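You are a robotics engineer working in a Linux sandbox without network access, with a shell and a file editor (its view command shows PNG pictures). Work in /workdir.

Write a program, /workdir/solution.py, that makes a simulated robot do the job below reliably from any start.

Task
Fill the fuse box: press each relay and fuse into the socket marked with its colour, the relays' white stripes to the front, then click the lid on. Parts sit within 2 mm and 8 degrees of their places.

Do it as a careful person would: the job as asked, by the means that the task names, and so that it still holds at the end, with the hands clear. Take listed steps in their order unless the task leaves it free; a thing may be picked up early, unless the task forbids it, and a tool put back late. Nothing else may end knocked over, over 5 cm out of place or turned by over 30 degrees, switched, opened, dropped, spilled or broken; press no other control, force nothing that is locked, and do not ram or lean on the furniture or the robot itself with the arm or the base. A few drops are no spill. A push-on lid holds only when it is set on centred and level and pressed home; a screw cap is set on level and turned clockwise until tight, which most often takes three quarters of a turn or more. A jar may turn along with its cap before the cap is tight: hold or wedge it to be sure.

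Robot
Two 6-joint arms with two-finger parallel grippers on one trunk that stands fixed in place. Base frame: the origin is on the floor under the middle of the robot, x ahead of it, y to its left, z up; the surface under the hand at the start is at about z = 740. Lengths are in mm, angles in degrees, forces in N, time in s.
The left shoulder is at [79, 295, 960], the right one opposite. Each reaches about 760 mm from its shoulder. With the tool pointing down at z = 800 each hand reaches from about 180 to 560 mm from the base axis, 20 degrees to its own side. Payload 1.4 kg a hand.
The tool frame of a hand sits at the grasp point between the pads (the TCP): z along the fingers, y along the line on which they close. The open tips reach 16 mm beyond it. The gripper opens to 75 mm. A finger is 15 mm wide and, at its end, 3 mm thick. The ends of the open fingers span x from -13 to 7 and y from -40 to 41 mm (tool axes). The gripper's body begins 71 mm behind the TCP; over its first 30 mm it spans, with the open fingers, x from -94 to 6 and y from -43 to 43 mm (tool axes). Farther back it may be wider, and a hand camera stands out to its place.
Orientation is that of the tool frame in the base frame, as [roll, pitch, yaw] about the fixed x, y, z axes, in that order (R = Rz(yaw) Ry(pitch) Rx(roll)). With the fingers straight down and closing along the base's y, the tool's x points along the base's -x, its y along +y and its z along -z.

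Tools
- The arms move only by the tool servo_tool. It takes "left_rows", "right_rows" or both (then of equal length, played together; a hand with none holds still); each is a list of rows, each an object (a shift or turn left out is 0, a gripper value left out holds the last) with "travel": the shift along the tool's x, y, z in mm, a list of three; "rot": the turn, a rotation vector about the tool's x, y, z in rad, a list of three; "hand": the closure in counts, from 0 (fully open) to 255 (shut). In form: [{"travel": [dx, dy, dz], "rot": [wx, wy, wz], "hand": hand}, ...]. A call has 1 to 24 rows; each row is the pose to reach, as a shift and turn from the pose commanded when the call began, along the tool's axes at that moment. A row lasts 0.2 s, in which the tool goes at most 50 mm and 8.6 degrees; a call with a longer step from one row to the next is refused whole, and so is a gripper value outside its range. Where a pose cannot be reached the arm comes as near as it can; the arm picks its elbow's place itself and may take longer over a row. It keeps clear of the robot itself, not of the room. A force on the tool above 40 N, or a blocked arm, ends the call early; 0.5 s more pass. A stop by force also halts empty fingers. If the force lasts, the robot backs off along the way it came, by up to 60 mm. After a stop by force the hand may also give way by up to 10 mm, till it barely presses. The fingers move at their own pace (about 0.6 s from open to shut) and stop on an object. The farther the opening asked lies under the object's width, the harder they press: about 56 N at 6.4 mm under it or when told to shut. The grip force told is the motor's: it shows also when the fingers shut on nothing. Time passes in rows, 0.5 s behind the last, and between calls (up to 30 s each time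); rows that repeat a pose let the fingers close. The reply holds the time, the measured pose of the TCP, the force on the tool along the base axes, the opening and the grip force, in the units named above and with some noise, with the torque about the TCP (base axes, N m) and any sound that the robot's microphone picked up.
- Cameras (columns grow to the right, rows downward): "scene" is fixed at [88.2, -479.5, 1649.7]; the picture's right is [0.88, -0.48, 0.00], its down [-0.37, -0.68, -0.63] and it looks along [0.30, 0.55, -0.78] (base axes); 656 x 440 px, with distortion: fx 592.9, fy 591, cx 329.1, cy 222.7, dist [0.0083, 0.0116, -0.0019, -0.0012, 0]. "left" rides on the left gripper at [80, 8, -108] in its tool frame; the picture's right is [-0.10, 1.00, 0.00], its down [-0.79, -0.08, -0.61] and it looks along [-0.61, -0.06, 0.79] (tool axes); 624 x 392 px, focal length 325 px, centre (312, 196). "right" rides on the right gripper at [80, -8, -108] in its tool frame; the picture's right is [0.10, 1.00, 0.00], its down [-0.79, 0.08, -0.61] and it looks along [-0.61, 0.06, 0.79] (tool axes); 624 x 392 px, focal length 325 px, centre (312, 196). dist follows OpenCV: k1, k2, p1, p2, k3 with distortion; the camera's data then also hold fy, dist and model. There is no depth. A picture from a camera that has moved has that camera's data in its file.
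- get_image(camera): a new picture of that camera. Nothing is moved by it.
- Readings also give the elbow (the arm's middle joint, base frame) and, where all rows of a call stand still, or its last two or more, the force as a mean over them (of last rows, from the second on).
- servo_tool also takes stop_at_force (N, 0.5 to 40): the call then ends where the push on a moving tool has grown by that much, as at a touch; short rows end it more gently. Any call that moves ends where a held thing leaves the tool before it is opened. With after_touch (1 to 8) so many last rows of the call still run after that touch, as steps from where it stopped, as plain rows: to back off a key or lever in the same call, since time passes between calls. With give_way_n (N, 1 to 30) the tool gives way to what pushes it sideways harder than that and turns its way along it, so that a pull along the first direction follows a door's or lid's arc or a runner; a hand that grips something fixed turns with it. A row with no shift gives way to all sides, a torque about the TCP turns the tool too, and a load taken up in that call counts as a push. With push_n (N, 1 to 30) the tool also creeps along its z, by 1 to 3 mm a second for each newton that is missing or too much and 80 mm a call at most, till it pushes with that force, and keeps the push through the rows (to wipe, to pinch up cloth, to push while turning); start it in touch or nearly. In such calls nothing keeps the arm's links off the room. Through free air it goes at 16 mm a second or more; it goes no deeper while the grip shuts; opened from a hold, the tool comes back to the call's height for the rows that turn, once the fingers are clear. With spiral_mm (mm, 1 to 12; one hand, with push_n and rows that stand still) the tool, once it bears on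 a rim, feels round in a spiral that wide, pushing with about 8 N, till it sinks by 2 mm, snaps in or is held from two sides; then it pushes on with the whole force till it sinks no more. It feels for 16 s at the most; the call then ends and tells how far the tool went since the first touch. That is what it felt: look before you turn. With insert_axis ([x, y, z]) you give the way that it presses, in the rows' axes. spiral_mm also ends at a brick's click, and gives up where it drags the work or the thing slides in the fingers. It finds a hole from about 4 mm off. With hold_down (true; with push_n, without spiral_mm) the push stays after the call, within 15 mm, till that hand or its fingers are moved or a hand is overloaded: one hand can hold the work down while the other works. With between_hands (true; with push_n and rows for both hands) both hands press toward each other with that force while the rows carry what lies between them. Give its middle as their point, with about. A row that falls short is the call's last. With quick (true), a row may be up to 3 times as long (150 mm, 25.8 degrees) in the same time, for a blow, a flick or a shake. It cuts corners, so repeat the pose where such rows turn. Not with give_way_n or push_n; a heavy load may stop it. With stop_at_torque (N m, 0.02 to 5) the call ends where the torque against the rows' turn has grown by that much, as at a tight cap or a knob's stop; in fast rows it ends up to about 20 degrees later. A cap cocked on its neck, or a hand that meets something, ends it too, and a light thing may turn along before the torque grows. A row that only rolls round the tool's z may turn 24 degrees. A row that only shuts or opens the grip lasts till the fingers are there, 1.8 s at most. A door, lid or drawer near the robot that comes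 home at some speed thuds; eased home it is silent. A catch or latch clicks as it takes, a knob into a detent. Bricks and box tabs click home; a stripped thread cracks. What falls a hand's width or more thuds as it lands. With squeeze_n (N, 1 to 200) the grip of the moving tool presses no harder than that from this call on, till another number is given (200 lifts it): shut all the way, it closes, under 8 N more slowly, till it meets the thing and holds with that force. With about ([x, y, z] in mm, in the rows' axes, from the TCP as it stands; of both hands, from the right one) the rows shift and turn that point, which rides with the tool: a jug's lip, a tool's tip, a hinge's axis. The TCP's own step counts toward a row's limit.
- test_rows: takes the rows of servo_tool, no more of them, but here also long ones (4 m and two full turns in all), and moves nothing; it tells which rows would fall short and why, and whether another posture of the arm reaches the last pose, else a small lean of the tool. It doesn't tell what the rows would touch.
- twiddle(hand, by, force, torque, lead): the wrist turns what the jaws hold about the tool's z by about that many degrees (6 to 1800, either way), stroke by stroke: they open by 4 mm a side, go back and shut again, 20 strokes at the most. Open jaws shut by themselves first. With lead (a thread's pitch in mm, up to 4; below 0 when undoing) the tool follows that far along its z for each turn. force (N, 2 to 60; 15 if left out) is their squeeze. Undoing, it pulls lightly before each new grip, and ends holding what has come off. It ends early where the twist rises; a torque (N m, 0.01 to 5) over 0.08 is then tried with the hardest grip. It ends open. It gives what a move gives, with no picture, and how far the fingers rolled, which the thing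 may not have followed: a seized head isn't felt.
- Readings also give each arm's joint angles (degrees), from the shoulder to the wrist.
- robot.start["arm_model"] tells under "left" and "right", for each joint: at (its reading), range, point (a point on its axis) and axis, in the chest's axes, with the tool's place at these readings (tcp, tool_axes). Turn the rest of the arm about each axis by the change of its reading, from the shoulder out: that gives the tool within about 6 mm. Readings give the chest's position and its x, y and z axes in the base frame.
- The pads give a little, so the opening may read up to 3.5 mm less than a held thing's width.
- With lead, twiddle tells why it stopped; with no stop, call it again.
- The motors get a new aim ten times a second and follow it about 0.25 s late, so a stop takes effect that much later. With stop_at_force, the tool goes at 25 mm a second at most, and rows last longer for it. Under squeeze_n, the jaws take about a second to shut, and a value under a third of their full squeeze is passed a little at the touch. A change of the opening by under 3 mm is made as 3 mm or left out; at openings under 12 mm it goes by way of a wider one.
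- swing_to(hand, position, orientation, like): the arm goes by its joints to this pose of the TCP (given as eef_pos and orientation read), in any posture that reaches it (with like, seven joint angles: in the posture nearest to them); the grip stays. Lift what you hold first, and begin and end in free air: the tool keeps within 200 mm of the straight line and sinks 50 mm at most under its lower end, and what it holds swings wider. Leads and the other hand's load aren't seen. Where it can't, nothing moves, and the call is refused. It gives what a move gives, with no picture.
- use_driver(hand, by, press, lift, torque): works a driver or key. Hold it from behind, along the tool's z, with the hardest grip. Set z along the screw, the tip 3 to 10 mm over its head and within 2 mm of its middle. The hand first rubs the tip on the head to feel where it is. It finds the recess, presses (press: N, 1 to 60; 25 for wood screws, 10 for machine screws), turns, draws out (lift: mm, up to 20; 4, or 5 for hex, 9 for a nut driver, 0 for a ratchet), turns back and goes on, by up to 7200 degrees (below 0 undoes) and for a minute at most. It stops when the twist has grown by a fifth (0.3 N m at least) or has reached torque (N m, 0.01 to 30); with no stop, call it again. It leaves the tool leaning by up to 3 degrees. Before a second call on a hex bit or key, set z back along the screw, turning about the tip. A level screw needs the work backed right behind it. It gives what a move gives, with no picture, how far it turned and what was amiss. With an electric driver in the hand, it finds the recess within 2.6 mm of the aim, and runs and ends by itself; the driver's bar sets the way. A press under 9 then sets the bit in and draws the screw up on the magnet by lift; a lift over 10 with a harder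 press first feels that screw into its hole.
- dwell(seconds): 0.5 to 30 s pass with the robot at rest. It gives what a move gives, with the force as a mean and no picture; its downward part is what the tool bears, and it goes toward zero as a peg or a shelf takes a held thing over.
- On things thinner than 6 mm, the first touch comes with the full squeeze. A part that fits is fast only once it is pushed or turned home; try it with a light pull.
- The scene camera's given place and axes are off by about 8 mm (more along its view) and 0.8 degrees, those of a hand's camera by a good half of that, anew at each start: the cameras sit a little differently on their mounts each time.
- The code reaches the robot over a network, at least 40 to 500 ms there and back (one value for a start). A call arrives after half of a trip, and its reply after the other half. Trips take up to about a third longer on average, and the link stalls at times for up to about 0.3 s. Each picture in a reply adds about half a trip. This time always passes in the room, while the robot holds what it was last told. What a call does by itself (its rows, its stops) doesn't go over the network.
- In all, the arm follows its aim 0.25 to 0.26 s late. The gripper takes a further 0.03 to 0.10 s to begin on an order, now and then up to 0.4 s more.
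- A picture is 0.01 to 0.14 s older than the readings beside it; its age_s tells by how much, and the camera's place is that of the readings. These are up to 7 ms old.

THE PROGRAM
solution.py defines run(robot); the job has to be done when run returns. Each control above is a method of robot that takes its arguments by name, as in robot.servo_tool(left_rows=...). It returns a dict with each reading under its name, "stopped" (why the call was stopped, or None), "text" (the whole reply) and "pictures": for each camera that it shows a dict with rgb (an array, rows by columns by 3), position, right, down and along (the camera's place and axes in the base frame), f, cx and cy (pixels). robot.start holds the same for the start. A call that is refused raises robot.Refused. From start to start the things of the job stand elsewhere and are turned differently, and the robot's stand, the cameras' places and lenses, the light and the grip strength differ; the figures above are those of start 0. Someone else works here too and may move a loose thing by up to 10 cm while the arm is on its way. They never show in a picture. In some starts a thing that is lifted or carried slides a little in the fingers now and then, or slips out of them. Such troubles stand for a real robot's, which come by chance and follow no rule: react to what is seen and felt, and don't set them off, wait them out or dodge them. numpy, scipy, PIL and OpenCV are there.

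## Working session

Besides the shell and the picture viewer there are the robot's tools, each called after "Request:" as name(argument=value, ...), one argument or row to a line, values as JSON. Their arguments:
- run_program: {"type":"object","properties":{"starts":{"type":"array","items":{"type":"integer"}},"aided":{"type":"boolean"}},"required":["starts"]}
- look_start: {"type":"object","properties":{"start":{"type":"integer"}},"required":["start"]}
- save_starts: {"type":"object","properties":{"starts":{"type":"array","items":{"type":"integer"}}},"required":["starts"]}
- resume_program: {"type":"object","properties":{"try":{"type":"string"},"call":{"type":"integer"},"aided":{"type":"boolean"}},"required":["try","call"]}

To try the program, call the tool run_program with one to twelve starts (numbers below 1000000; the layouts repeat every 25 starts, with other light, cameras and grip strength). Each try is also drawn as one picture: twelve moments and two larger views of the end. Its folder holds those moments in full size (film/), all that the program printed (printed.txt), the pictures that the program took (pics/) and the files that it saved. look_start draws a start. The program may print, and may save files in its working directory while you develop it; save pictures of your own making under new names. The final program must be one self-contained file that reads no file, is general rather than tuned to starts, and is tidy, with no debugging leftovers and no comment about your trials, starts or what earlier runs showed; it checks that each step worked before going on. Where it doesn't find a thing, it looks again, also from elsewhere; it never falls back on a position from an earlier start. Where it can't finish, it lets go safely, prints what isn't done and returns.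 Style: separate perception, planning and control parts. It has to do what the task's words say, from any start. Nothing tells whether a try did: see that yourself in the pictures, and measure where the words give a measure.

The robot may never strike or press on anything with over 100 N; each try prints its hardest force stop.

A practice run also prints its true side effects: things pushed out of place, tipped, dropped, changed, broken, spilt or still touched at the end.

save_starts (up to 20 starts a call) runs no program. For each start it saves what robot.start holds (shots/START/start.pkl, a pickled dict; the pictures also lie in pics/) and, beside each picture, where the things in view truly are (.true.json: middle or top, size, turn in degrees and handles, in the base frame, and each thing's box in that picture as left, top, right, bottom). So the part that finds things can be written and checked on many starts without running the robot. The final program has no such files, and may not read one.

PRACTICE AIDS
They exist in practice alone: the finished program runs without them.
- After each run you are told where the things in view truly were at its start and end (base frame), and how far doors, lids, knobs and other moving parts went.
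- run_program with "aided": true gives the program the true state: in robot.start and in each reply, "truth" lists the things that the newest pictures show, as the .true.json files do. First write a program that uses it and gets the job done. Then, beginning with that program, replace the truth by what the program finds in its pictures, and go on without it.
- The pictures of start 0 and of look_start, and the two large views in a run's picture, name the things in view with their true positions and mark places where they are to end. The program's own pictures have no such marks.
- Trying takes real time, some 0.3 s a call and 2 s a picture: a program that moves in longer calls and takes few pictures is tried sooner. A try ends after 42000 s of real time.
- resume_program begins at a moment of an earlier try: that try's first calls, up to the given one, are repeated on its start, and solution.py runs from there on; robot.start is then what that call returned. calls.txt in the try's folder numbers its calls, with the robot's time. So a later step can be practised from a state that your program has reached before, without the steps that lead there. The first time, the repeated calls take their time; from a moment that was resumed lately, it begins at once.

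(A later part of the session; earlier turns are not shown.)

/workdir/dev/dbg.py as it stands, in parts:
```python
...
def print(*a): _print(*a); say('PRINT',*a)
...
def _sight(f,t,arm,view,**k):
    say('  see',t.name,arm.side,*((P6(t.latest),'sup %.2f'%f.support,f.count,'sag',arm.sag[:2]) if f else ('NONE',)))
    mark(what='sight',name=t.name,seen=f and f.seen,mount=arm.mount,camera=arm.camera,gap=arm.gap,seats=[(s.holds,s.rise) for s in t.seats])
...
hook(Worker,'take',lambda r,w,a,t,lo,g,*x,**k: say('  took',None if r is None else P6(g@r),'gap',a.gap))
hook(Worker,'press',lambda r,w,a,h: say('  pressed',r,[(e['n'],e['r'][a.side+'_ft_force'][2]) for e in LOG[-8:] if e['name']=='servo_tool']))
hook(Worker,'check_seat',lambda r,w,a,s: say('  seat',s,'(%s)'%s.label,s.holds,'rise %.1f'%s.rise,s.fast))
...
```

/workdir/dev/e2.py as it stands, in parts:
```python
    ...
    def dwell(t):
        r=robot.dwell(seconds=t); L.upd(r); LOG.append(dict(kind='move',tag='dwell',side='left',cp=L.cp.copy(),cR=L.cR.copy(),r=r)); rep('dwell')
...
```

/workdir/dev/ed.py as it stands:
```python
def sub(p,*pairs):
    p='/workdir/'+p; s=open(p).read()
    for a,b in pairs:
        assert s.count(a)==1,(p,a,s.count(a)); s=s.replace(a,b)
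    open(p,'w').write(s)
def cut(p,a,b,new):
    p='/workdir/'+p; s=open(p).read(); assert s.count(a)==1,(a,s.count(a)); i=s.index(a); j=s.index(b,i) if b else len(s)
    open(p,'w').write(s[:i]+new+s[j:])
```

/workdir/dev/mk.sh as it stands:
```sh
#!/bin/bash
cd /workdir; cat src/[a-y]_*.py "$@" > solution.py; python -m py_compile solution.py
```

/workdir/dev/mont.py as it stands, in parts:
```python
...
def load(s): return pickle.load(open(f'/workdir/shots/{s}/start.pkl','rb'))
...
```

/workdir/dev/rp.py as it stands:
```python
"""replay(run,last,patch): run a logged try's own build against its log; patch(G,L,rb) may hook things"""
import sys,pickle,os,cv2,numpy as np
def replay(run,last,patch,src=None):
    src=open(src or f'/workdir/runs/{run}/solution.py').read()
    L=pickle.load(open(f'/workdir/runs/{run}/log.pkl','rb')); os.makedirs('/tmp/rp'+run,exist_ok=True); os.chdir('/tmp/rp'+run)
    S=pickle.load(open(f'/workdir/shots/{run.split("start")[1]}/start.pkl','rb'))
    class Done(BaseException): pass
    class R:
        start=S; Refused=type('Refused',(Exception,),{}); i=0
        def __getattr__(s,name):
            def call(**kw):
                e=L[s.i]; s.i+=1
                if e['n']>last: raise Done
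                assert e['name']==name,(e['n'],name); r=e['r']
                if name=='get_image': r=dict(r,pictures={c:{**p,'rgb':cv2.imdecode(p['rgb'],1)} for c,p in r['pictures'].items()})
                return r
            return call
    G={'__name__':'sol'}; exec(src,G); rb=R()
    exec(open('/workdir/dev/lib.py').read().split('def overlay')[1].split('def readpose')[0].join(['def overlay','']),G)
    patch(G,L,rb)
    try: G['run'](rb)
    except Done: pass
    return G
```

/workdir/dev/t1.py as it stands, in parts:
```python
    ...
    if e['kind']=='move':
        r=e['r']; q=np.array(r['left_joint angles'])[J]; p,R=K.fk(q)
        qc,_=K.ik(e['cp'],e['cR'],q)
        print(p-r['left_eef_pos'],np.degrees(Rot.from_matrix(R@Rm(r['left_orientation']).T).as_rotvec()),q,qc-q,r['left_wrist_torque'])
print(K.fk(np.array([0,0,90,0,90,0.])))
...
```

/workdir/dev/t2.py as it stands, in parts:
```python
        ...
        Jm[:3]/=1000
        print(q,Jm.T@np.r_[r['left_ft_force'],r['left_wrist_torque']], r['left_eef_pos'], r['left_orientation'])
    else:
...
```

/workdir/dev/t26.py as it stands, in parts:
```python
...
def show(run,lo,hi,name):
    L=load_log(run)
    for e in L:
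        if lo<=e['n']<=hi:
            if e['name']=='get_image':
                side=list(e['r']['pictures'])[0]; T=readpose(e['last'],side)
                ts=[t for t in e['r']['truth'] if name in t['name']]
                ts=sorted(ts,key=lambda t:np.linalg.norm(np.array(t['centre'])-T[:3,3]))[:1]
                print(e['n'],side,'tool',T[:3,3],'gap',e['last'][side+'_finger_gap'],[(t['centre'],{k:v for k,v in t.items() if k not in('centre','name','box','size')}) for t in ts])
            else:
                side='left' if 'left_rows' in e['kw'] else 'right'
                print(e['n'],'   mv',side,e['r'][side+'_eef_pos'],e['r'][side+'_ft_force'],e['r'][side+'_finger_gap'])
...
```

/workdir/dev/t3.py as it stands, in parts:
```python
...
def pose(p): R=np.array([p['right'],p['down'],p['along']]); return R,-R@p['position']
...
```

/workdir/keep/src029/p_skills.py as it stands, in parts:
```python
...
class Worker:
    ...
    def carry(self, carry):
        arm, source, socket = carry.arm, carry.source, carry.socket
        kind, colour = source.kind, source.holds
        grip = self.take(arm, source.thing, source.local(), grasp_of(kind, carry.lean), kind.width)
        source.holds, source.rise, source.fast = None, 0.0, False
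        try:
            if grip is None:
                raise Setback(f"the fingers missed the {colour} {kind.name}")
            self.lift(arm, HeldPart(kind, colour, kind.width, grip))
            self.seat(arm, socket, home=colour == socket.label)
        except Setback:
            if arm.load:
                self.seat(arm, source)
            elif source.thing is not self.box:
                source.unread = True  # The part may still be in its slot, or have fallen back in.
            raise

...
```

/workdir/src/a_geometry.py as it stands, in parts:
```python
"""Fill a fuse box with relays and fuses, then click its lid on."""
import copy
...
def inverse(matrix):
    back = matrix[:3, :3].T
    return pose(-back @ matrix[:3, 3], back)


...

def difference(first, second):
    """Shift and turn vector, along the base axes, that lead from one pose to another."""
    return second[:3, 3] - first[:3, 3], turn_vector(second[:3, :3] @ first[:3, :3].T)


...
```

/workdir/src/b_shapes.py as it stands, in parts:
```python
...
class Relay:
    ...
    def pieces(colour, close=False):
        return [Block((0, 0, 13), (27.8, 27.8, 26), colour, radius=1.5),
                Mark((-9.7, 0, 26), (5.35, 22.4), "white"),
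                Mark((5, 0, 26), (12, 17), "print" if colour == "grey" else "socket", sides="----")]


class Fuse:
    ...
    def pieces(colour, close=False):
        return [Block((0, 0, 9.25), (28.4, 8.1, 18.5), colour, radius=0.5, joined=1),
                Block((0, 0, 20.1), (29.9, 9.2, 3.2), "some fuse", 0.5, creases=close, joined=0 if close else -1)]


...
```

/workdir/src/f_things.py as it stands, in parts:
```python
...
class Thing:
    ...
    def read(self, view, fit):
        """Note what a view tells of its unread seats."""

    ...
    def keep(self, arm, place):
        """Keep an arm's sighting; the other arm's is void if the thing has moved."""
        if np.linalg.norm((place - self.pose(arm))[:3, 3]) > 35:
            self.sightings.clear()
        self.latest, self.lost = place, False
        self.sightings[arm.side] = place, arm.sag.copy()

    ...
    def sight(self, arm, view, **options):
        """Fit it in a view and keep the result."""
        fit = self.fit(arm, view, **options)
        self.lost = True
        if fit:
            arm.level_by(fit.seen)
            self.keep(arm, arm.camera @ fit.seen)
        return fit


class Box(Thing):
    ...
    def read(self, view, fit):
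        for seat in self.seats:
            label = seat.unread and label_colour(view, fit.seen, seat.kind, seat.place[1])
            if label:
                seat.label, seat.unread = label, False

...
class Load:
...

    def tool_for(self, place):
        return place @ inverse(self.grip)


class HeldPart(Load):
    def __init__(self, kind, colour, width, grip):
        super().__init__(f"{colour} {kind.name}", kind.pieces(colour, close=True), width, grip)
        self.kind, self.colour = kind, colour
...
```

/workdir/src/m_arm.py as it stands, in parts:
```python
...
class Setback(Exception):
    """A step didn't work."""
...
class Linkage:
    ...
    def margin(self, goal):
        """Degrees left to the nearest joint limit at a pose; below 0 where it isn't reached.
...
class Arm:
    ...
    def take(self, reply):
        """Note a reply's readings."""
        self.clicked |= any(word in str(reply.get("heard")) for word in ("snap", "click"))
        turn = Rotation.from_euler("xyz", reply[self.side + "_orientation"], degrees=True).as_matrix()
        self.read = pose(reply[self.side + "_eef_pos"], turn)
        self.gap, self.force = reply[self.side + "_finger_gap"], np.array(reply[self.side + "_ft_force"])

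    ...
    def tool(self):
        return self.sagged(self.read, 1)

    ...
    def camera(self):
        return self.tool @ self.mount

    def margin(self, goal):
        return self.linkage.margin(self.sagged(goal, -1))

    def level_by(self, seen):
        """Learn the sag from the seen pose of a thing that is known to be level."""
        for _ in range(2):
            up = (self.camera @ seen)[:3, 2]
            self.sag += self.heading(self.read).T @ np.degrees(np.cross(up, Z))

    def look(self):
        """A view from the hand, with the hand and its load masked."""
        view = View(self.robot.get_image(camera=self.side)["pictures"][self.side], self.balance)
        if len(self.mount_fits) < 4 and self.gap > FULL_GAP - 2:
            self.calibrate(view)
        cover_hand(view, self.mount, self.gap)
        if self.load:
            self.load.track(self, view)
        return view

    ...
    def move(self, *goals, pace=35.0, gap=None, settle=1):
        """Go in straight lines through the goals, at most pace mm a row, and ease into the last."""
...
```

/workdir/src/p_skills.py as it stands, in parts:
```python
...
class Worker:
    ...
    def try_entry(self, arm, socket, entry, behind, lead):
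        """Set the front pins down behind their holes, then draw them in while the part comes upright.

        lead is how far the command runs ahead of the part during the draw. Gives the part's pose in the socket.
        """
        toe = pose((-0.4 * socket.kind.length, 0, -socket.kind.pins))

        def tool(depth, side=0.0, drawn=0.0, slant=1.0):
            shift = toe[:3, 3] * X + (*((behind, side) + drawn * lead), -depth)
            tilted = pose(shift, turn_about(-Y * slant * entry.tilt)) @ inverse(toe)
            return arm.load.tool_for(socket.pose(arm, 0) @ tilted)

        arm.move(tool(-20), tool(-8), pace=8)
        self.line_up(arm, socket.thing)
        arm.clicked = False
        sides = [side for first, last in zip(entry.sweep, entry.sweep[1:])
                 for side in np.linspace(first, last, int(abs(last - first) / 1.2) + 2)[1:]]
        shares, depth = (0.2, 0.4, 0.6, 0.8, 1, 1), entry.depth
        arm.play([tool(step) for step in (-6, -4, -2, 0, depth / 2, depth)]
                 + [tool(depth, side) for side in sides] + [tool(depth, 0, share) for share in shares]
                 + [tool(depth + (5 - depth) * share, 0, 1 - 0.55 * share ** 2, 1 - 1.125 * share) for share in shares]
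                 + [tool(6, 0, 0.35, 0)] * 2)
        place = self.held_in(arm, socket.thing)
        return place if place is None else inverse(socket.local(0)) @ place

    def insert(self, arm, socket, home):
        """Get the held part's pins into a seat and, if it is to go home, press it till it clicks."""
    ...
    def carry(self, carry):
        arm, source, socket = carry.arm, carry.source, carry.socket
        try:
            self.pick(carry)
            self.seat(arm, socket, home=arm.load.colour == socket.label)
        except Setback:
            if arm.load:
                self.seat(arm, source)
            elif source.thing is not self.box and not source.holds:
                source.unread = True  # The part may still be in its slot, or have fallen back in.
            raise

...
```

View /workdir/view/a.png

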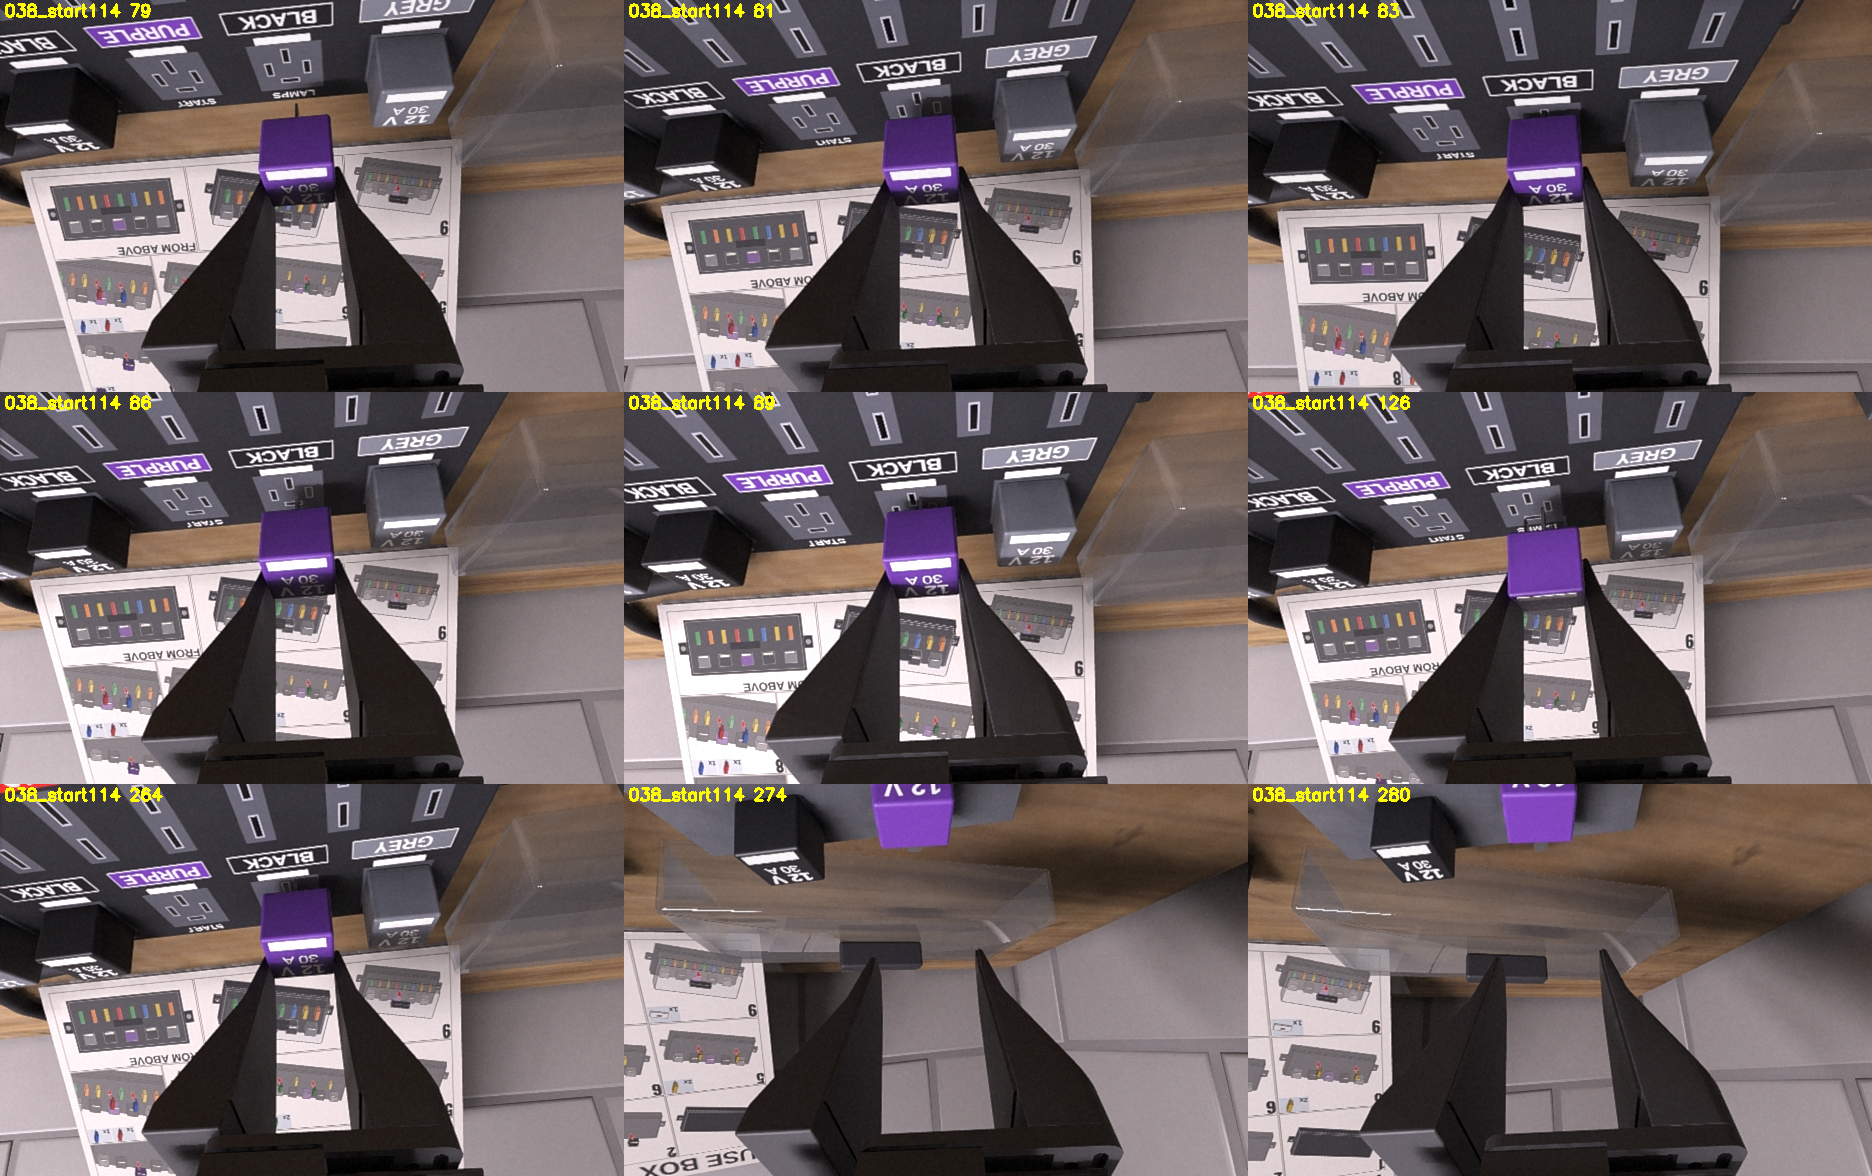

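```bash
cd /workdir/dev; cat > t108.py <<'E'
from rp import *
def patch(G,L,rb):
    oldfit=G['Thing'].fit; oldal=G['best_of']; lastfit=[None]
    oldalign=G['align']
    def fit(t,arm,view,**k):
        r=oldfit(t,arm,view,**k)
        if t.name=='fuse box' and arm.side=='left' and rb.i>75:
            f=oldalign(view,t.pieces(),G['inverse'](arm.camera)@t.pose(arm),(14,14,14),(8,8,8,2,2,2))
            print(rb.i,'ok' if r else 'NO','sup %.2f'%f.support,f.count,G['P6'](arm.camera@f.seen),'sag',arm.sag,'age',L[rb.i-1]['r']['pictures']['left'].get('age_s'),'told-read',G['P6'](view.told@G['inverse'](arm.read@arm.told_mount))[3:],(view.told-arm.read@arm.told_mount)[:3,3])
        return r
    G['Thing'].fit=fit
    for e in L[76:128]:
        if e['name']=='servo_tool' and 'left_rows' in e['kw']: r=e['r']; print(e['n'],r['time_s'],len(e['kw']['left_rows']),r['left_eef_pos'],r['left_orientation'],r['left_joint angles'],r['left_ft_force'])
G=replay('038_start114',127,patch)
E
python t108.py 2>&1 | cut -c1-230
```

```text
77 137.9 5 [481.4, 213.0, 809.8] [179.1, 39.0, -161.9] [17.4, 27.4, 0.0, 117.4, 2.2, 112.2, 29.2] [0.6, -0.3, -2.1]
78 141.1 13 [554.1, -38.1, 849.2] [-179.4, 39.6, 178.9] [38.4, 59.4, 0.0, 50.6, 36.4, 112.2, 30.4] [-0.5, 0.1, 1.7]
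80 143.4 6 [547.2, -39.0, 836.8] [179.9, 34.7, 177.5] [38.2, 63.9, 0.0, 42.8, 44.0, 109.5, 30.5] [1.0, 0.0, -1.1]
82 147.7 20 [569.6, -50.8, 849.2] [-174.1, 34.5, -178.5] [36.6, 76.1, 0.0, 16.3, 55.9, 105.5, 31.9] [-2.4, 1.0, 13.4]
84 150.0 3 [560.2, -44.6, 827.0] [-176.7, 31.6, -180.0] [36.6, 77.4, 0.0, 17.3, 57.1, 105.5, 31.9] [-0.7, 1.8, -6.1]
85 152.2 8 [528.6, -28.3, 818.9] [177.5, 35.7, 176.9] [39.2, 57.9, 0.0, 58.6, 34.7, 112.3, 31.1] [6.3, -5.2, -1.7]
88 160.7 20 [569.7, -49.1, 851.7] [-175.5, 35.2, 179.8] [36.7, 75.1, 0.0, 17.7, 55.2, 106.2, 30.5] [-6.0, 2.1, 29.1]
90 162.3 5 [559.7, -41.3, 829.9] [-178.5, 32.0, 178.2] [36.7, 76.0, 0.0, 19.6, 56.5, 106.4, 30.4] [-24.0, 16.4, 7.3]
91 164.3 7 [540.9, -33.7, 821.8] [179.3, 31.0, 177.3] [37.6, 66.6, 0.0, 39.7, 47.9, 107.8, 31.0] [7.5, -5.0, -0.7]
93 170.8 24 [546.5, -36.5, 826.0] [179.1, 33.9, 177.3] [38.0, 65.1, 0.0, 42.6, 44.1, 109.6, 30.7] [-0.9, -1.1, 18.5]
94 174.4 15 [565.3, -47.0, 844.1] [-177.4, 34.3, 179.0] [37.1, 76.8, 0.0, 15.5, 57.4, 107.2, 30.6] [1.7, -1.3, -3.0]
96 176.6 3 [565.0, -47.0, 847.5] [-177.3, 34.4, 179.1] [37.1, 76.4, 0.0, 15.7, 57.5, 107.2, 30.6] [1.7, -1.7, -2.4]
97 178.8 8 [547.3, -38.9, 830.3] [-179.2, 34.5, 178.1] [37.9, 63.7, 0.0, 44.7, 42.1, 108.7, 30.8] [7.1, -5.3, 4.1]
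100 187.9 13 [487.4, 212.5, 838.5] [-178.9, 30.0, -161.0] [14.5, 27.8, 0.0, 105.0, 20.9, 105.0, 29.7] [0.1, -0.2, 0.6]
102 190.2 7 [475.6, 207.0, 817.5] [-178.5, 42.3, -160.8] [18.7, 24.3, 0.0, 122.1, -2.9, 113.1, 29.7] [-1.5, 0.9, 2.1]
104 195.2 20 [484.0, 213.8, 806.8] [179.0, 32.2, -162.2] [15.5, 30.6, 0.0, 109.8, 12.4, 107.9, 29.3] [1.0, -0.7, 8.7]
106 197.1 5 [481.3, 212.7, 813.4] [178.8, 31.9, -162.4] [15.8, 29.5, 0.0, 109.7, 14.0, 107.9, 29.4] [1.8, -0.3, -2.7]
107 199.1 7 [475.0, 209.1, 820.2] [179.3, 43.4, -161.7] [19.4, 24.1, 0.0, 122.2, -2.8, 115.4, 29.4] [0.2, -0.7, 1.4]
109 204.1 20 [483.3, 212.0, 802.1] [179.9, 30.6, -161.4] [15.2, 31.5, 0.0, 109.0, 13.4, 106.6, 30.0] [1.5, 0.0, -1.2]
111 205.7 2 [483.3, 212.1, 802.2] [179.7, 30.7, -161.3] [15.3, 31.5, 0.0, 109.0, 13.4, 106.9, 30.2] [-0.6, 0.3, -0.6]
112 207.7 7 [483.4, 210.9, 845.4] [179.5, 30.6, -161.5] [15.5, 26.7, 0.0, 105.1, 22.3, 107.0, 30.2] [0.3, 0.0, -2.5]
114 210.9 12 [345.6, 438.8, 931.0] [176.7, 12.0, 179.5] [-23.7, 8.2, 0.0, 106.2, 53.4, 88.2, -23.6] [4.6, 1.1, 1.0]
118 221.7 12 [482.2, 208.5, 854.1] [179.9, 39.1, -162.9] [17.6, 21.5, 0.0, 114.1, 10.7, 111.2, 28.3] [0.1, 0.4, 1.9]
120 223.5 5 [480.2, 212.3, 815.1] [-179.8, 39.5, -162.2] [17.2, 26.0, 0.0, 118.5, 1.5, 111.2, 28.4] [0.4, -0.6, 1.8]
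122 226.9 8 [480.1, 213.6, 791.3] [-179.5, 39.8, -161.8] [17.0, 29.4, 0.0, 120.4, -4.4, 111.2, 28.3] [0.5, 0.3, 1.9]
123 228.1 2 [480.5, 213.8, 790.9] [-179.0, 39.7, -161.6] [16.9, 29.5, 0.0, 120.4, -4.5, 110.8, 28.4] [-1.1, -0.5, 2.5]
124 229.7 5 [480.4, 214.1, 810.3] [-179.1, 39.5, -161.6] [16.8, 26.5, 0.0, 119.3, -0.2, 110.7, 28.4] [0.1, -0.6, -2.9]
125 232.9 13 [541.9, -32.9, 834.6] [178.8, 37.2, 177.3] [38.7, 58.9, 0.0, 53.8, 36.4, 111.8, 30.3] [-7.3, 6.2, -0.3]
128 241.9 13 [480.0, 215.3, 826.5] [-180.0, 38.1, -162.3] [16.5, 24.7, 0.0, 116.5, 5.9, 110.2, 28.2] [0.1, 0.1, 1.8]
79 ok sup 0.95 713 [505.05 -86.38 783.34   0.33   0.17  -2.22] sag [-1.62  3.27  0.  ] age 0.065 told-read [-0.09  0.07  0.02] [ 0.32 -0.   -0.16]
81 ok sup 0.96 932 [507.61 -87.56 784.78  -0.28   0.06  -2.15] sag [-1.77  2.93  0.  ] age 0.088 told-read [-0.05  0.02  0.04] [ 0.14 -0.02 -0.06]
83 NO sup 0.24 174 [520.57 -98.38 779.08  -1.25  -1.52  -3.73] sag [-1.51  3.06  0.  ] age 0.093 told-read [0.23 0.38 0.06] [-1.09  0.54 -2.36]
86 NO sup 0.32 397 [516.23 -73.97 786.03   0.3   -0.29  -2.18] sag [-1.51  3.06  0.  ] age 0.074 told-read [-0.02  0.02  0.01] [-0.08  0.25 -0.01]
87 ok sup 0.98 1001 [495.97 -80.97 771.71   1.39   2.65  -2.08] sag [-1.51  3.06  0.  ] age 0.067 told-read [-1.11 -2.33 -0.09] [ 6.32 -3.45  4.89]
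89 NO sup 0.29 145 [519.63 -76.92 773.61   0.21  -0.88  -1.15] sag [-0.92  0.12  0.  ] age 0.088 told-read [0.18 0.4  0.04] [-0.44  0.11 -1.56]
92 ok sup 0.94 874 [505.61 -84.67 768.44   0.55  -0.24  -2.52] sag [-0.92  0.12  0.  ] age 0.096 told-read [-0.01  0.1   0.08] [-0.1  -0.08  0.07]
95 NO sup 0.35 133 [ 516.92 -100.66  756.91   -0.05    2.96   -2.97] sag [-1.5  -0.02  0.  ] age 0.076 told-read [-0.01  0.1   0.06] [-0.62  0.62  2.35]
98 NO sup 0.33 315 [515.25 -94.9  780.61   1.11  -1.11  -2.04] sag [-1.5  -0.02  0.  ] age 0.071 told-read [-0.09  0.03  0.03] [ 0.29  0.12 -0.09]
99 NO sup 0.33 316 [515.22 -94.89 780.65   1.06  -1.1   -2.08] sag [-1.5  -0.02  0.  ] age 0.076 told-read [-0.07  0.02  0.04] [ 0.29  0.12 -0.09]
Setback: the fuse box doesn't show.
126 NO sup 0.30 276 [508.79 -93.9  783.15   0.82   1.17  -2.06] sag [-1.5  -0.02  0.  ] age 0.097 told-read [-0.07  0.04  0.02] [-0.04  0.03  0.13]
127 NO sup 0.44 425 [516.66 -93.6  782.02   1.18  -3.33  -1.86] sag [-1.5  -0.02  0.  ] age 0.095 told-read [-0.08  0.02  0.02] [ 0.06 -0.07  0.13]
```

```bash
cd /workdir/dev; cat > t109.py <<'E'
from rp import *
import sys
rows=[]
def patch(G,L,rb):
    old=G['Thing'].sight
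    def sight(t,arm,view,**k):
        s,r=G['difference'](arm.read,arm.aim); s2,r2=G['difference'](arm.read@arm.told_mount,view.told)
        rows.append((rb.i,np.linalg.norm(s),np.linalg.norm(r),np.linalg.norm(s2),np.linalg.norm(r2),arm.margin(arm.tool)))
        return old(t,arm,view,**k)
    G['Thing'].sight=sight
G=replay(sys.argv[1],int(sys.argv[2]),patch)
a=np.array(rows); np.set_printoptions(precision=1,suppress=True)
print(sys.argv[1],len(a),'lead mm, deg, moved mm, deg  p50/p90/p98\n',np.percentile(a[:,1:5],[50,90,98],axis=0))
print(a[(a[:,1]>7)|(a[:,2]>2.5)|(a[:,3]>1.2)])
E
(OMP_NUM_THREADS=1 python t109.py 038_start114 130 > /tmp/a1 2>&1; OMP_NUM_THREADS=1 python t109.py 038_start123 400 >> /tmp/a1 2>&1) & OMP_NUM_THREADS=1 python t109.py 038_start120 420 > /tmp/a2 2>&1; wait; cat /tmp/a1 /tmp/a2 | grep -v "^Setback\|^All"
```

```text
038_start114 39 lead mm, deg, moved mm, deg  p50/p90/p98
 [[ 3.2  0.6  0.3  0.1]
 [ 7.   1.3  0.6  0.1]
 [32.3  6.8  2.7  0.7]]
[[86.  32.3  6.8  0.3  0.  53.3]
 [87.  32.3  6.8  8.7  2.6 53.3]
 [98.  10.8  1.7  0.3  0.1 42.8]
 [99.  10.8  1.7  0.3  0.1 42.8]]
038_start123 94 lead mm, deg, moved mm, deg  p50/p90/p98
 [[1.9 0.5 0.4 0.1]
 [4.1 0.9 0.6 0.1]
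 [5.2 1.1 0.7 0.1]]
[[277.    8.4   1.2   0.5   0.1  55.5]]
038_start120 106 lead mm, deg, moved mm, deg  p50/p90/p98
 [[2.1 0.4 0.5 0.1]
 [3.5 0.7 0.9 0.1]
 [4.7 0.9 1.1 0.1]]
[[ 20.    1.6   0.4   1.2   0.1  16.3]
 [ 22.    1.7   0.2   1.4   0.1  15.4]
 [375.    7.    0.8   0.2   0.   49.9]]
```

```bash
cd /workdir; python - <<'E'
import sys; sys.path.insert(0,'dev')
from ed import *
sub('src/m_arm.py',('''        """A view from the hand, with the hand and its load masked."""
''','''        """A view from the hand, with the hand and its load masked. An arm far off its aim may still be swinging."""
        if np.linalg.norm((self.aim - self.read)[:3, 3]) > 10:
            self.take(self.robot.dwell(seconds=2))
'''))
sub('src/f_things.py',('''        """Fit it in a view and keep the result."""
        fit = self.fit(arm, view, **options)
        self.lost = True
        if fit:
            arm.level_by(fit.seen)
            self.keep(arm, arm.camera @ fit.seen)
        return fit
''','''        """Fit it in a view and keep the result; where it doesn't show, that arm's sighting is void."""
        fit = self.fit(arm, view, **options)
        if fit:
            arm.level_by(fit.seen)
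            self.keep(arm, arm.camera @ fit.seen)
        else:
            self.lost = True
            self.sightings.pop(arm.side, None)
        return fit
'''),
('''    def tool_for(self, place):
        return place @ inverse(self.grip)
''','''    def tool_for(self, place):
        return place @ inverse(self.grip)

    def too_far_turned(self, arm, place):
        """Whether it has turned in the fingers so far that the arm hardly gets it to a pose any more."""
        return arm.margin(self.tool_for(place)) < min(arm.margin(place @ inverse(self.first)) - 8, 10)
'''))
sub('src/p_skills.py',('''        arm.move(tool(-20), tool(-8), pace=8)
''','''        if arm.load.too_far_turned(arm, socket.pose(arm, 0)):
            raise Setback(f"the {arm.load.name} has turned in the fingers")
        arm.move(tool(-20), tool(-8), pace=8)
'''),
('''            elif source.thing is not self.box and not source.holds:
                source.unread = True  # The part may still be in its slot, or have fallen back in.
''','''            elif source.thing is not self.box:
                source.unread = True  # The part may be in its slot or not.
'''))
E
dev/mk.sh dev/dbg.py; awk 'length>120{print FILENAME": "FNR}' src/*.py; sed -n '/^\[2[0-9][0-9] /p' runs/038_start119/trace.txt | sed -n '/^\[21[5-9] /,/^\[26[0-9] /p' | grep -v "  see" | cut -c1-190 | head -50
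```

```text
[217 477s]   held [ 0.65 -0.27  0.77 -0.8  -1.17 -0.37] sup 0.81 57
[219 482s]   held [ 1.12 -0.37  0.08 -0.86 -0.46 -0.73] sup 0.73 46
[221 491s]   held [-0.57 -0.34  0.34 -0.27  3.73 -1.39] sup 0.81 63
[221 491s]   inbox [-23.1   44.96   7.74   0.54   4.1   -0.65] F [ 5.  -2.4  2.7] lead [-1.82  0.57 -1.01]
[221 491s] ENTRY fuse left aimed 2 [-7.    1.56] [-0.55 -0.76  7.74  0.54  4.1  -0.65]
[225 500s] REPLY ['stopped in row 4 (left hand): the force on the tool passed its limit at 40 N (the readings are from after the stop); the commanded pose is now the measured one']
[226 501s]   pressed False [(220, 2.7), (222, 25.2), (223, 28.1), (224, 31.3), (225, 14.9), (226, 19.9)]
[229 505s]   held [ 0.84 -0.22  1.17 -0.57 -2.74 -0.53] sup 0.72 50
[231 513s]   held [-0.18 -0.31  0.11 -0.19  2.96 -1.43] sup 0.78 62
[231 513s]   inbox [-22.94  45.09   7.17   0.06   5.03  -0.6 ] F [ 3.4 -1.   5.7] lead [-0.75  0.25 -1.46]
[231 513s] ENTRY fuse left aimed 2 [-7.    1.56] [-0.39 -0.63  7.17  0.06  5.03 -0.6 ]
[235 522s]   pressed False [(228, 1.3), (230, 5.7), (232, 27.5), (233, 29.8), (234, 33.4), (235, 10.4)]
[238 526s]   held [ 0.05 -0.3  -0.68 -0.47  1.3  -1.27] sup 0.74 58
[241 539s]   held [ 0.35 -0.34  0.11 -0.15  1.7  -1.34] sup 0.83 53
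[241 539s]   inbox [-20.5   45.22  13.15   0.78  -0.73   0.14] F [ 0.7 -1.8 10.9] lead [-1.69 -0.63 -5.14]
[241 539s] ENTRY fuse left swept 1.5 [-5.    1.12] [ 2.05 -0.5  13.15  0.78 -0.73  0.14]
[244 544s]   held [ 1.83 -0.43 -0.31 -0.66 -1.98 -1.14] sup 0.83 55
[247 557s]   held [ 0.38 -0.32  0.05 -0.21  1.79 -1.29] sup 0.83 55
[247 557s]   inbox [-19.97  46.08  13.74   1.4    2.93   0.13] F [ 0.6 -0.4 13.1] lead [-2.12 -0.73 -5.96]
[247 557s] ENTRY fuse left swept 3.5 [-6.23  1.42] [ 2.58  0.36 13.74  1.4   2.93  0.13]
[250 562s]   held [ 1.72 -0.35 -0.37 -0.83 -1.66 -0.73] sup 0.71 52
[252 570s]   held [-0.22 -0.3   0.57  0.04  1.67 -1.36] sup 0.80 64
[252 570s]   inbox [-23.32  44.89   8.38   1.01   3.09  -0.59] F [ 4.  -1.5  2.3] lead [-1.12  0.16 -1.18]
[252 570s] ENTRY fuse left aimed 3.5 [-9.78  1.65] [-0.77 -0.83  8.38  1.01  3.09 -0.59]
[257 580s]   pressed False [(251, 2.3), (253, 23.4), (254, 28.5), (255, 29.9), (256, 35.4), (257, 5.2)]
[260 585s]   held [ 2.11 -0.25 -0.48 -0.71 -2.58 -0.58] sup 0.80 55
```

```bash
cd /workdir; for r in 119 123; do echo == $r; grep "CARRY\|pressed\|ENTRY" runs/038_start$r/trace.txt | cut -c1-150 | sed -n '/CARRY.*fuse holder/,$p' | sed 's/from fuse holder//; s/of the fuse box//' | tail -42; done
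```

```text
== 119
[118 248s] CARRY right orange  (29, 23) to fuse place 6  lean 28 room 43
[132 279s] ENTRY fuse right aimed 2 [-7.   -3.67] [ 0.64 -0.23  6.49  0.43 -1.05  0.06]
[135 284s] CARRY left orange from fuse box (-22.55, -45.72) to fuse place 1  lean 24 room 41
[149 320s] ENTRY fuse left aimed 2 [-7.    0.74] [ 0.42 -0.23  5.8   0.45  2.31  0.31]
[151 325s]   pressed True [(144, 1.1), (146, 2.2), (148, 2.0), (150, 23.0), (151, 4.9)]
[154 330s] CARRY right yellow  (-29, 23) to fuse place 5  lean 28 room 36
[168 362s] ENTRY fuse right aimed 2 [-7.   -4.12] [ 0.6  -0.26  6.18  0.17  2.3   0.17]
[171 367s] CARRY left yellow from fuse box (-22.55, -15.24) to fuse place 2  lean 20 room 38
[185 405s] ENTRY fuse left aimed 2 [-7.   1.1] [ 0.37 -0.51  6.4   0.89 -2.07  0.24]
[187 410s]   pressed True [(180, 0.5), (182, 1.0), (184, 2.8), (186, 19.9), (187, 2.8)]
[190 413s] CARRY right blue  (29, -69) to fuse place 5  lean 28 room 36
[204 446s] ENTRY fuse right aimed 2 [-7.   -4.11] [ 0.59 -0.51  7.9   0.89  2.18 -0.77]
[207 451s] CARRY left blue from fuse box (-22.55, -15.24) to fuse place 3  lean 20 room 38
[221 491s] ENTRY fuse left aimed 2 [-7.    1.56] [-0.55 -0.76  7.74  0.54  4.1  -0.65]
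[226 501s]   pressed False [(220, 2.7), (222, 25.2), (223, 28.1), (224, 31.3), (225, 14.9), (226, 19.9)]
[231 513s] ENTRY fuse left aimed 2 [-7.    1.56] [-0.39 -0.63  7.17  0.06  5.03 -0.6 ]
[235 522s]   pressed False [(228, 1.3), (230, 5.7), (232, 27.5), (233, 29.8), (234, 33.4), (235, 10.4)]
[241 539s] ENTRY fuse left swept 1.5 [-5.    1.12] [ 2.05 -0.5  13.15  0.78 -0.73  0.14]
[247 557s] ENTRY fuse left swept 3.5 [-6.23  1.42] [ 2.58  0.36 13.74  1.4   2.93  0.13]
[252 570s] ENTRY fuse left aimed 3.5 [-9.78  1.65] [-0.77 -0.83  8.38  1.01  3.09 -0.59]
[257 580s]   pressed False [(251, 2.3), (253, 23.4), (254, 28.5), (255, 29.9), (256, 35.4), (257, 5.2)]
[263 597s] ENTRY fuse left swept -0.5 [-7.78  1.2 ] [-0.8  -0.86  7.97  1.32  2.36 -0.64]
[267 606s]   pressed True [(261, 0.8), (262, 2.2), (264, 21.4), (265, 28.5), (266, 29.6), (267, 2.3)]
[270 610s] CARRY right green  (-29, -23) to fuse place 6  lean 24 room 36
[284 646s] ENTRY fuse right aimed 2 [-7.   -3.61] [ 0.22 -0.27  8.56  0.32 -0.99 -0.01]
[287 651s] CARRY left green from fuse box (-22.55, -45.72) to fuse place 4  lean 24 room 40
[301 693s] ENTRY fuse left aimed 2 [-7.    2.13] [-1.83 -0.65 11.7   0.61 -0.53 -0.26]
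[306 707s] ENTRY fuse left aimed 2 [-5.9   2.52] [ 1.32 -0.77  8.35  0.57 -5.32 -0.22]
[308 712s]   pressed True [(302, -1.7), (303, 2.0), (305, 5.2), (307, 18.8), (308, 0.1)]
[311 716s] CARRY right red  (29, -23) to fuse place 5  lean 28 room 37
[325 751s] ENTRY fuse right aimed 2 [-7.   -4.13] [ 0.2  -0.21  8.22  0.1   1.41  0.46]
[328 758s]   pressed True [(322, 1.3), (324, 5.1), (326, 17.1), (327, 19.2), (328, 1.9)]
[331 762s] CARRY right yellow  (-29, 69) to fuse place 6  lean 28 room 42
[344 794s] ENTRY fuse right aimed 2 [-7.   -3.83] [ 1.53 -0.23  6.3   0.27 -1.49  0.04]
[346 799s]   pressed True [(339, 0.7), (341, 1.1), (343, 1.7), (345, 13.2), (346, -3.4)]
[349 804s] CARRY right orange  (29, 69) to fuse place 7  lean 24 room 42
[362 838s] ENTRY fuse right aimed 2 [-7.   -3.25] [ 0.81 -0.19  7.87 -0.14 -1.05  0.32]
[365 845s]   pressed True [(359, 0.9), (361, 4.2), (363, 16.6), (364, 21.4), (365, 0.7)]
[368 848s] CARRY right green  (-29, -69) to fuse place 8  lean 20 room 39
[381 878s] ENTRY fuse right aimed 2 [-7.   -2.62] [ 0.44 -0.36  5.52  0.45 -0.27 -0.55]
[383 884s]   pressed True [(376, 2.1), (378, 0.5), (380, 3.1), (382, 17.0), (383, 1.4)]
[405 939s]   pressed True [(399, -0.1), (401, 0.0), (403, 14.3), (404, 20.0), (405, -1.8)]
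== 123
[154 308s] CARRY right orange  (29, 69) to fuse place 1  lean 32 room 37
[167 332s] ENTRY fuse right aimed 2 [-7.   -3.63] [-0.01 -0.09  6.72 -0.31 -0.67  0.31]
[169 337s]   pressed True [(162, 1.7), (164, 2.0), (166, 2.2), (168, 14.5), (169, 0.5)]
[172 340s] CARRY right yellow  (-29, 23) to fuse place 2  lean 28 room 35
[185 365s] ENTRY fuse right aimed 2 [-7.   -3.06] [ 1.11 -0.06  7.71 -0.19 -0.22  0.05]
[188 372s]   pressed True [(182, 0.9), (184, 2.5), (186, 16.6), (187, 19.9), (188, -3.2)]
[191 375s] CARRY right blue  (29, -69) to fuse place 3  lean 24 room 37
[204 400s] ENTRY fuse right aimed 2 [-7.  -2.5] [-2.61  0.13 12.02 -0.3   1.33 -0.25]
[209 410s] ENTRY fuse right aimed 2 [-5.43 -2.58] [ 1.03 -0.18  7.77 -0.15  0.84 -0.16]
[211 414s]   pressed True [(205, -1.3), (206, 2.1), (208, 4.7), (210, 15.5), (211, 2.5)]
[214 418s] CARRY right green  (-29, -23) to fuse place 4  lean 24 room 41
[227 442s] ENTRY fuse right aimed 2 [-7.   -2.09] [ 1.02 -0.09  6.84  0.2  -1.42 -0.29]
[229 446s]   pressed True [(222, 1.8), (224, 1.8), (226, 2.8), (228, 19.0), (229, -0.3)]
[232 450s] CARRY right red  (29, -23) to fuse place 5  lean 20 room 37
[245 473s] ENTRY fuse right aimed 2 [-7.   -1.59] [ 0.28 -0.04  7.99 -0.4   0.45 -0.05]
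[247 477s]   pressed True [(240, 0.6), (242, 1.7), (244, 5.7), (246, 16.7), (247, 1.4)]
[250 481s] CARRY right yellow  (-29, 69) to fuse place 6  lean 20 room 36
[263 505s] ENTRY fuse right aimed 2 [-7.   -1.14] [ 0.42 -1.62 11.91 -0.98 -1.56  0.46]
[268 515s] ENTRY fuse right aimed 2 [-7.25 -0.17] [ 0.94  0.05  6.71 -0.66  2.83  0.29]
[274 526s]   pressed False [(267, 3.7), (269, 19.9), (270, 27.6), (271, 29.0), (272, 31.6), (273, 14.2), (274, 12.1)]
[280 540s] ENTRY fuse right swept 1.5 [-5.25  0.15] [ 0.55  0.08  8.89 -0.86  2.14  0.22]
[283 546s]   pressed True [(276, 1.6), (278, 0.0), (279, 4.8), (281, 20.6), (282, 25.9), (283, 4.7)]
[286 550s] CARRY right orange  (29, 23) to fuse place 7  lean 20 room 42
[299 574s] ENTRY fuse right aimed 2 [-7.   -0.66] [ 1.66 -0.04  5.35 -0.66  0.18  0.1 ]
[304 584s]   pressed False [(298, 5.1), (300, 21.1), (301, 27.1), (302, 28.8), (303, 34.3), (304, 6.6)]
[309 593s] ENTRY fuse right aimed 2 [-7.   -0.66] [ 0.38 -0.14  6.93 -0.34 -0.61 -0.11]
[311 598s]   pressed True [(304, 6.6), (305, -20.7), (306, 0.9), (308, 2.8), (310, 18.5), (311, 2.1)]
[314 602s] CARRY right green  (-29, -69) to fuse place 8  lean 20 room 44
[327 626s] ENTRY fuse right aimed 2 [-7.   -0.21] [-0.9   0.6  10.86 -0.01  0.1  -0.7 ]
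[332 636s] ENTRY fuse right aimed 2 [-6.46 -0.57] [-1.4   0.21 10.92 -0.45  0.3  -0.47]
[338 651s] ENTRY fuse right swept 1.5 [-3.62 -0.64] [ 2.21  0.    5.55 -0.29 -1.97 -0.04]
[340 656s]   pressed True [(333, -2.4), (334, 1.5), (336, 0.2), (337, 3.7), (339, 17.1), (340, -0.9)]
[364 707s]   pressed True [(358, 2.0), (360, 8.7), (361, 12.4), (362, 17.6), (363, 20.6), (364, -7.5)]
```

```bash
cd /workdir; rm -rf keep/src039; cp -r src keep/src039
```

```text
(no output)
```

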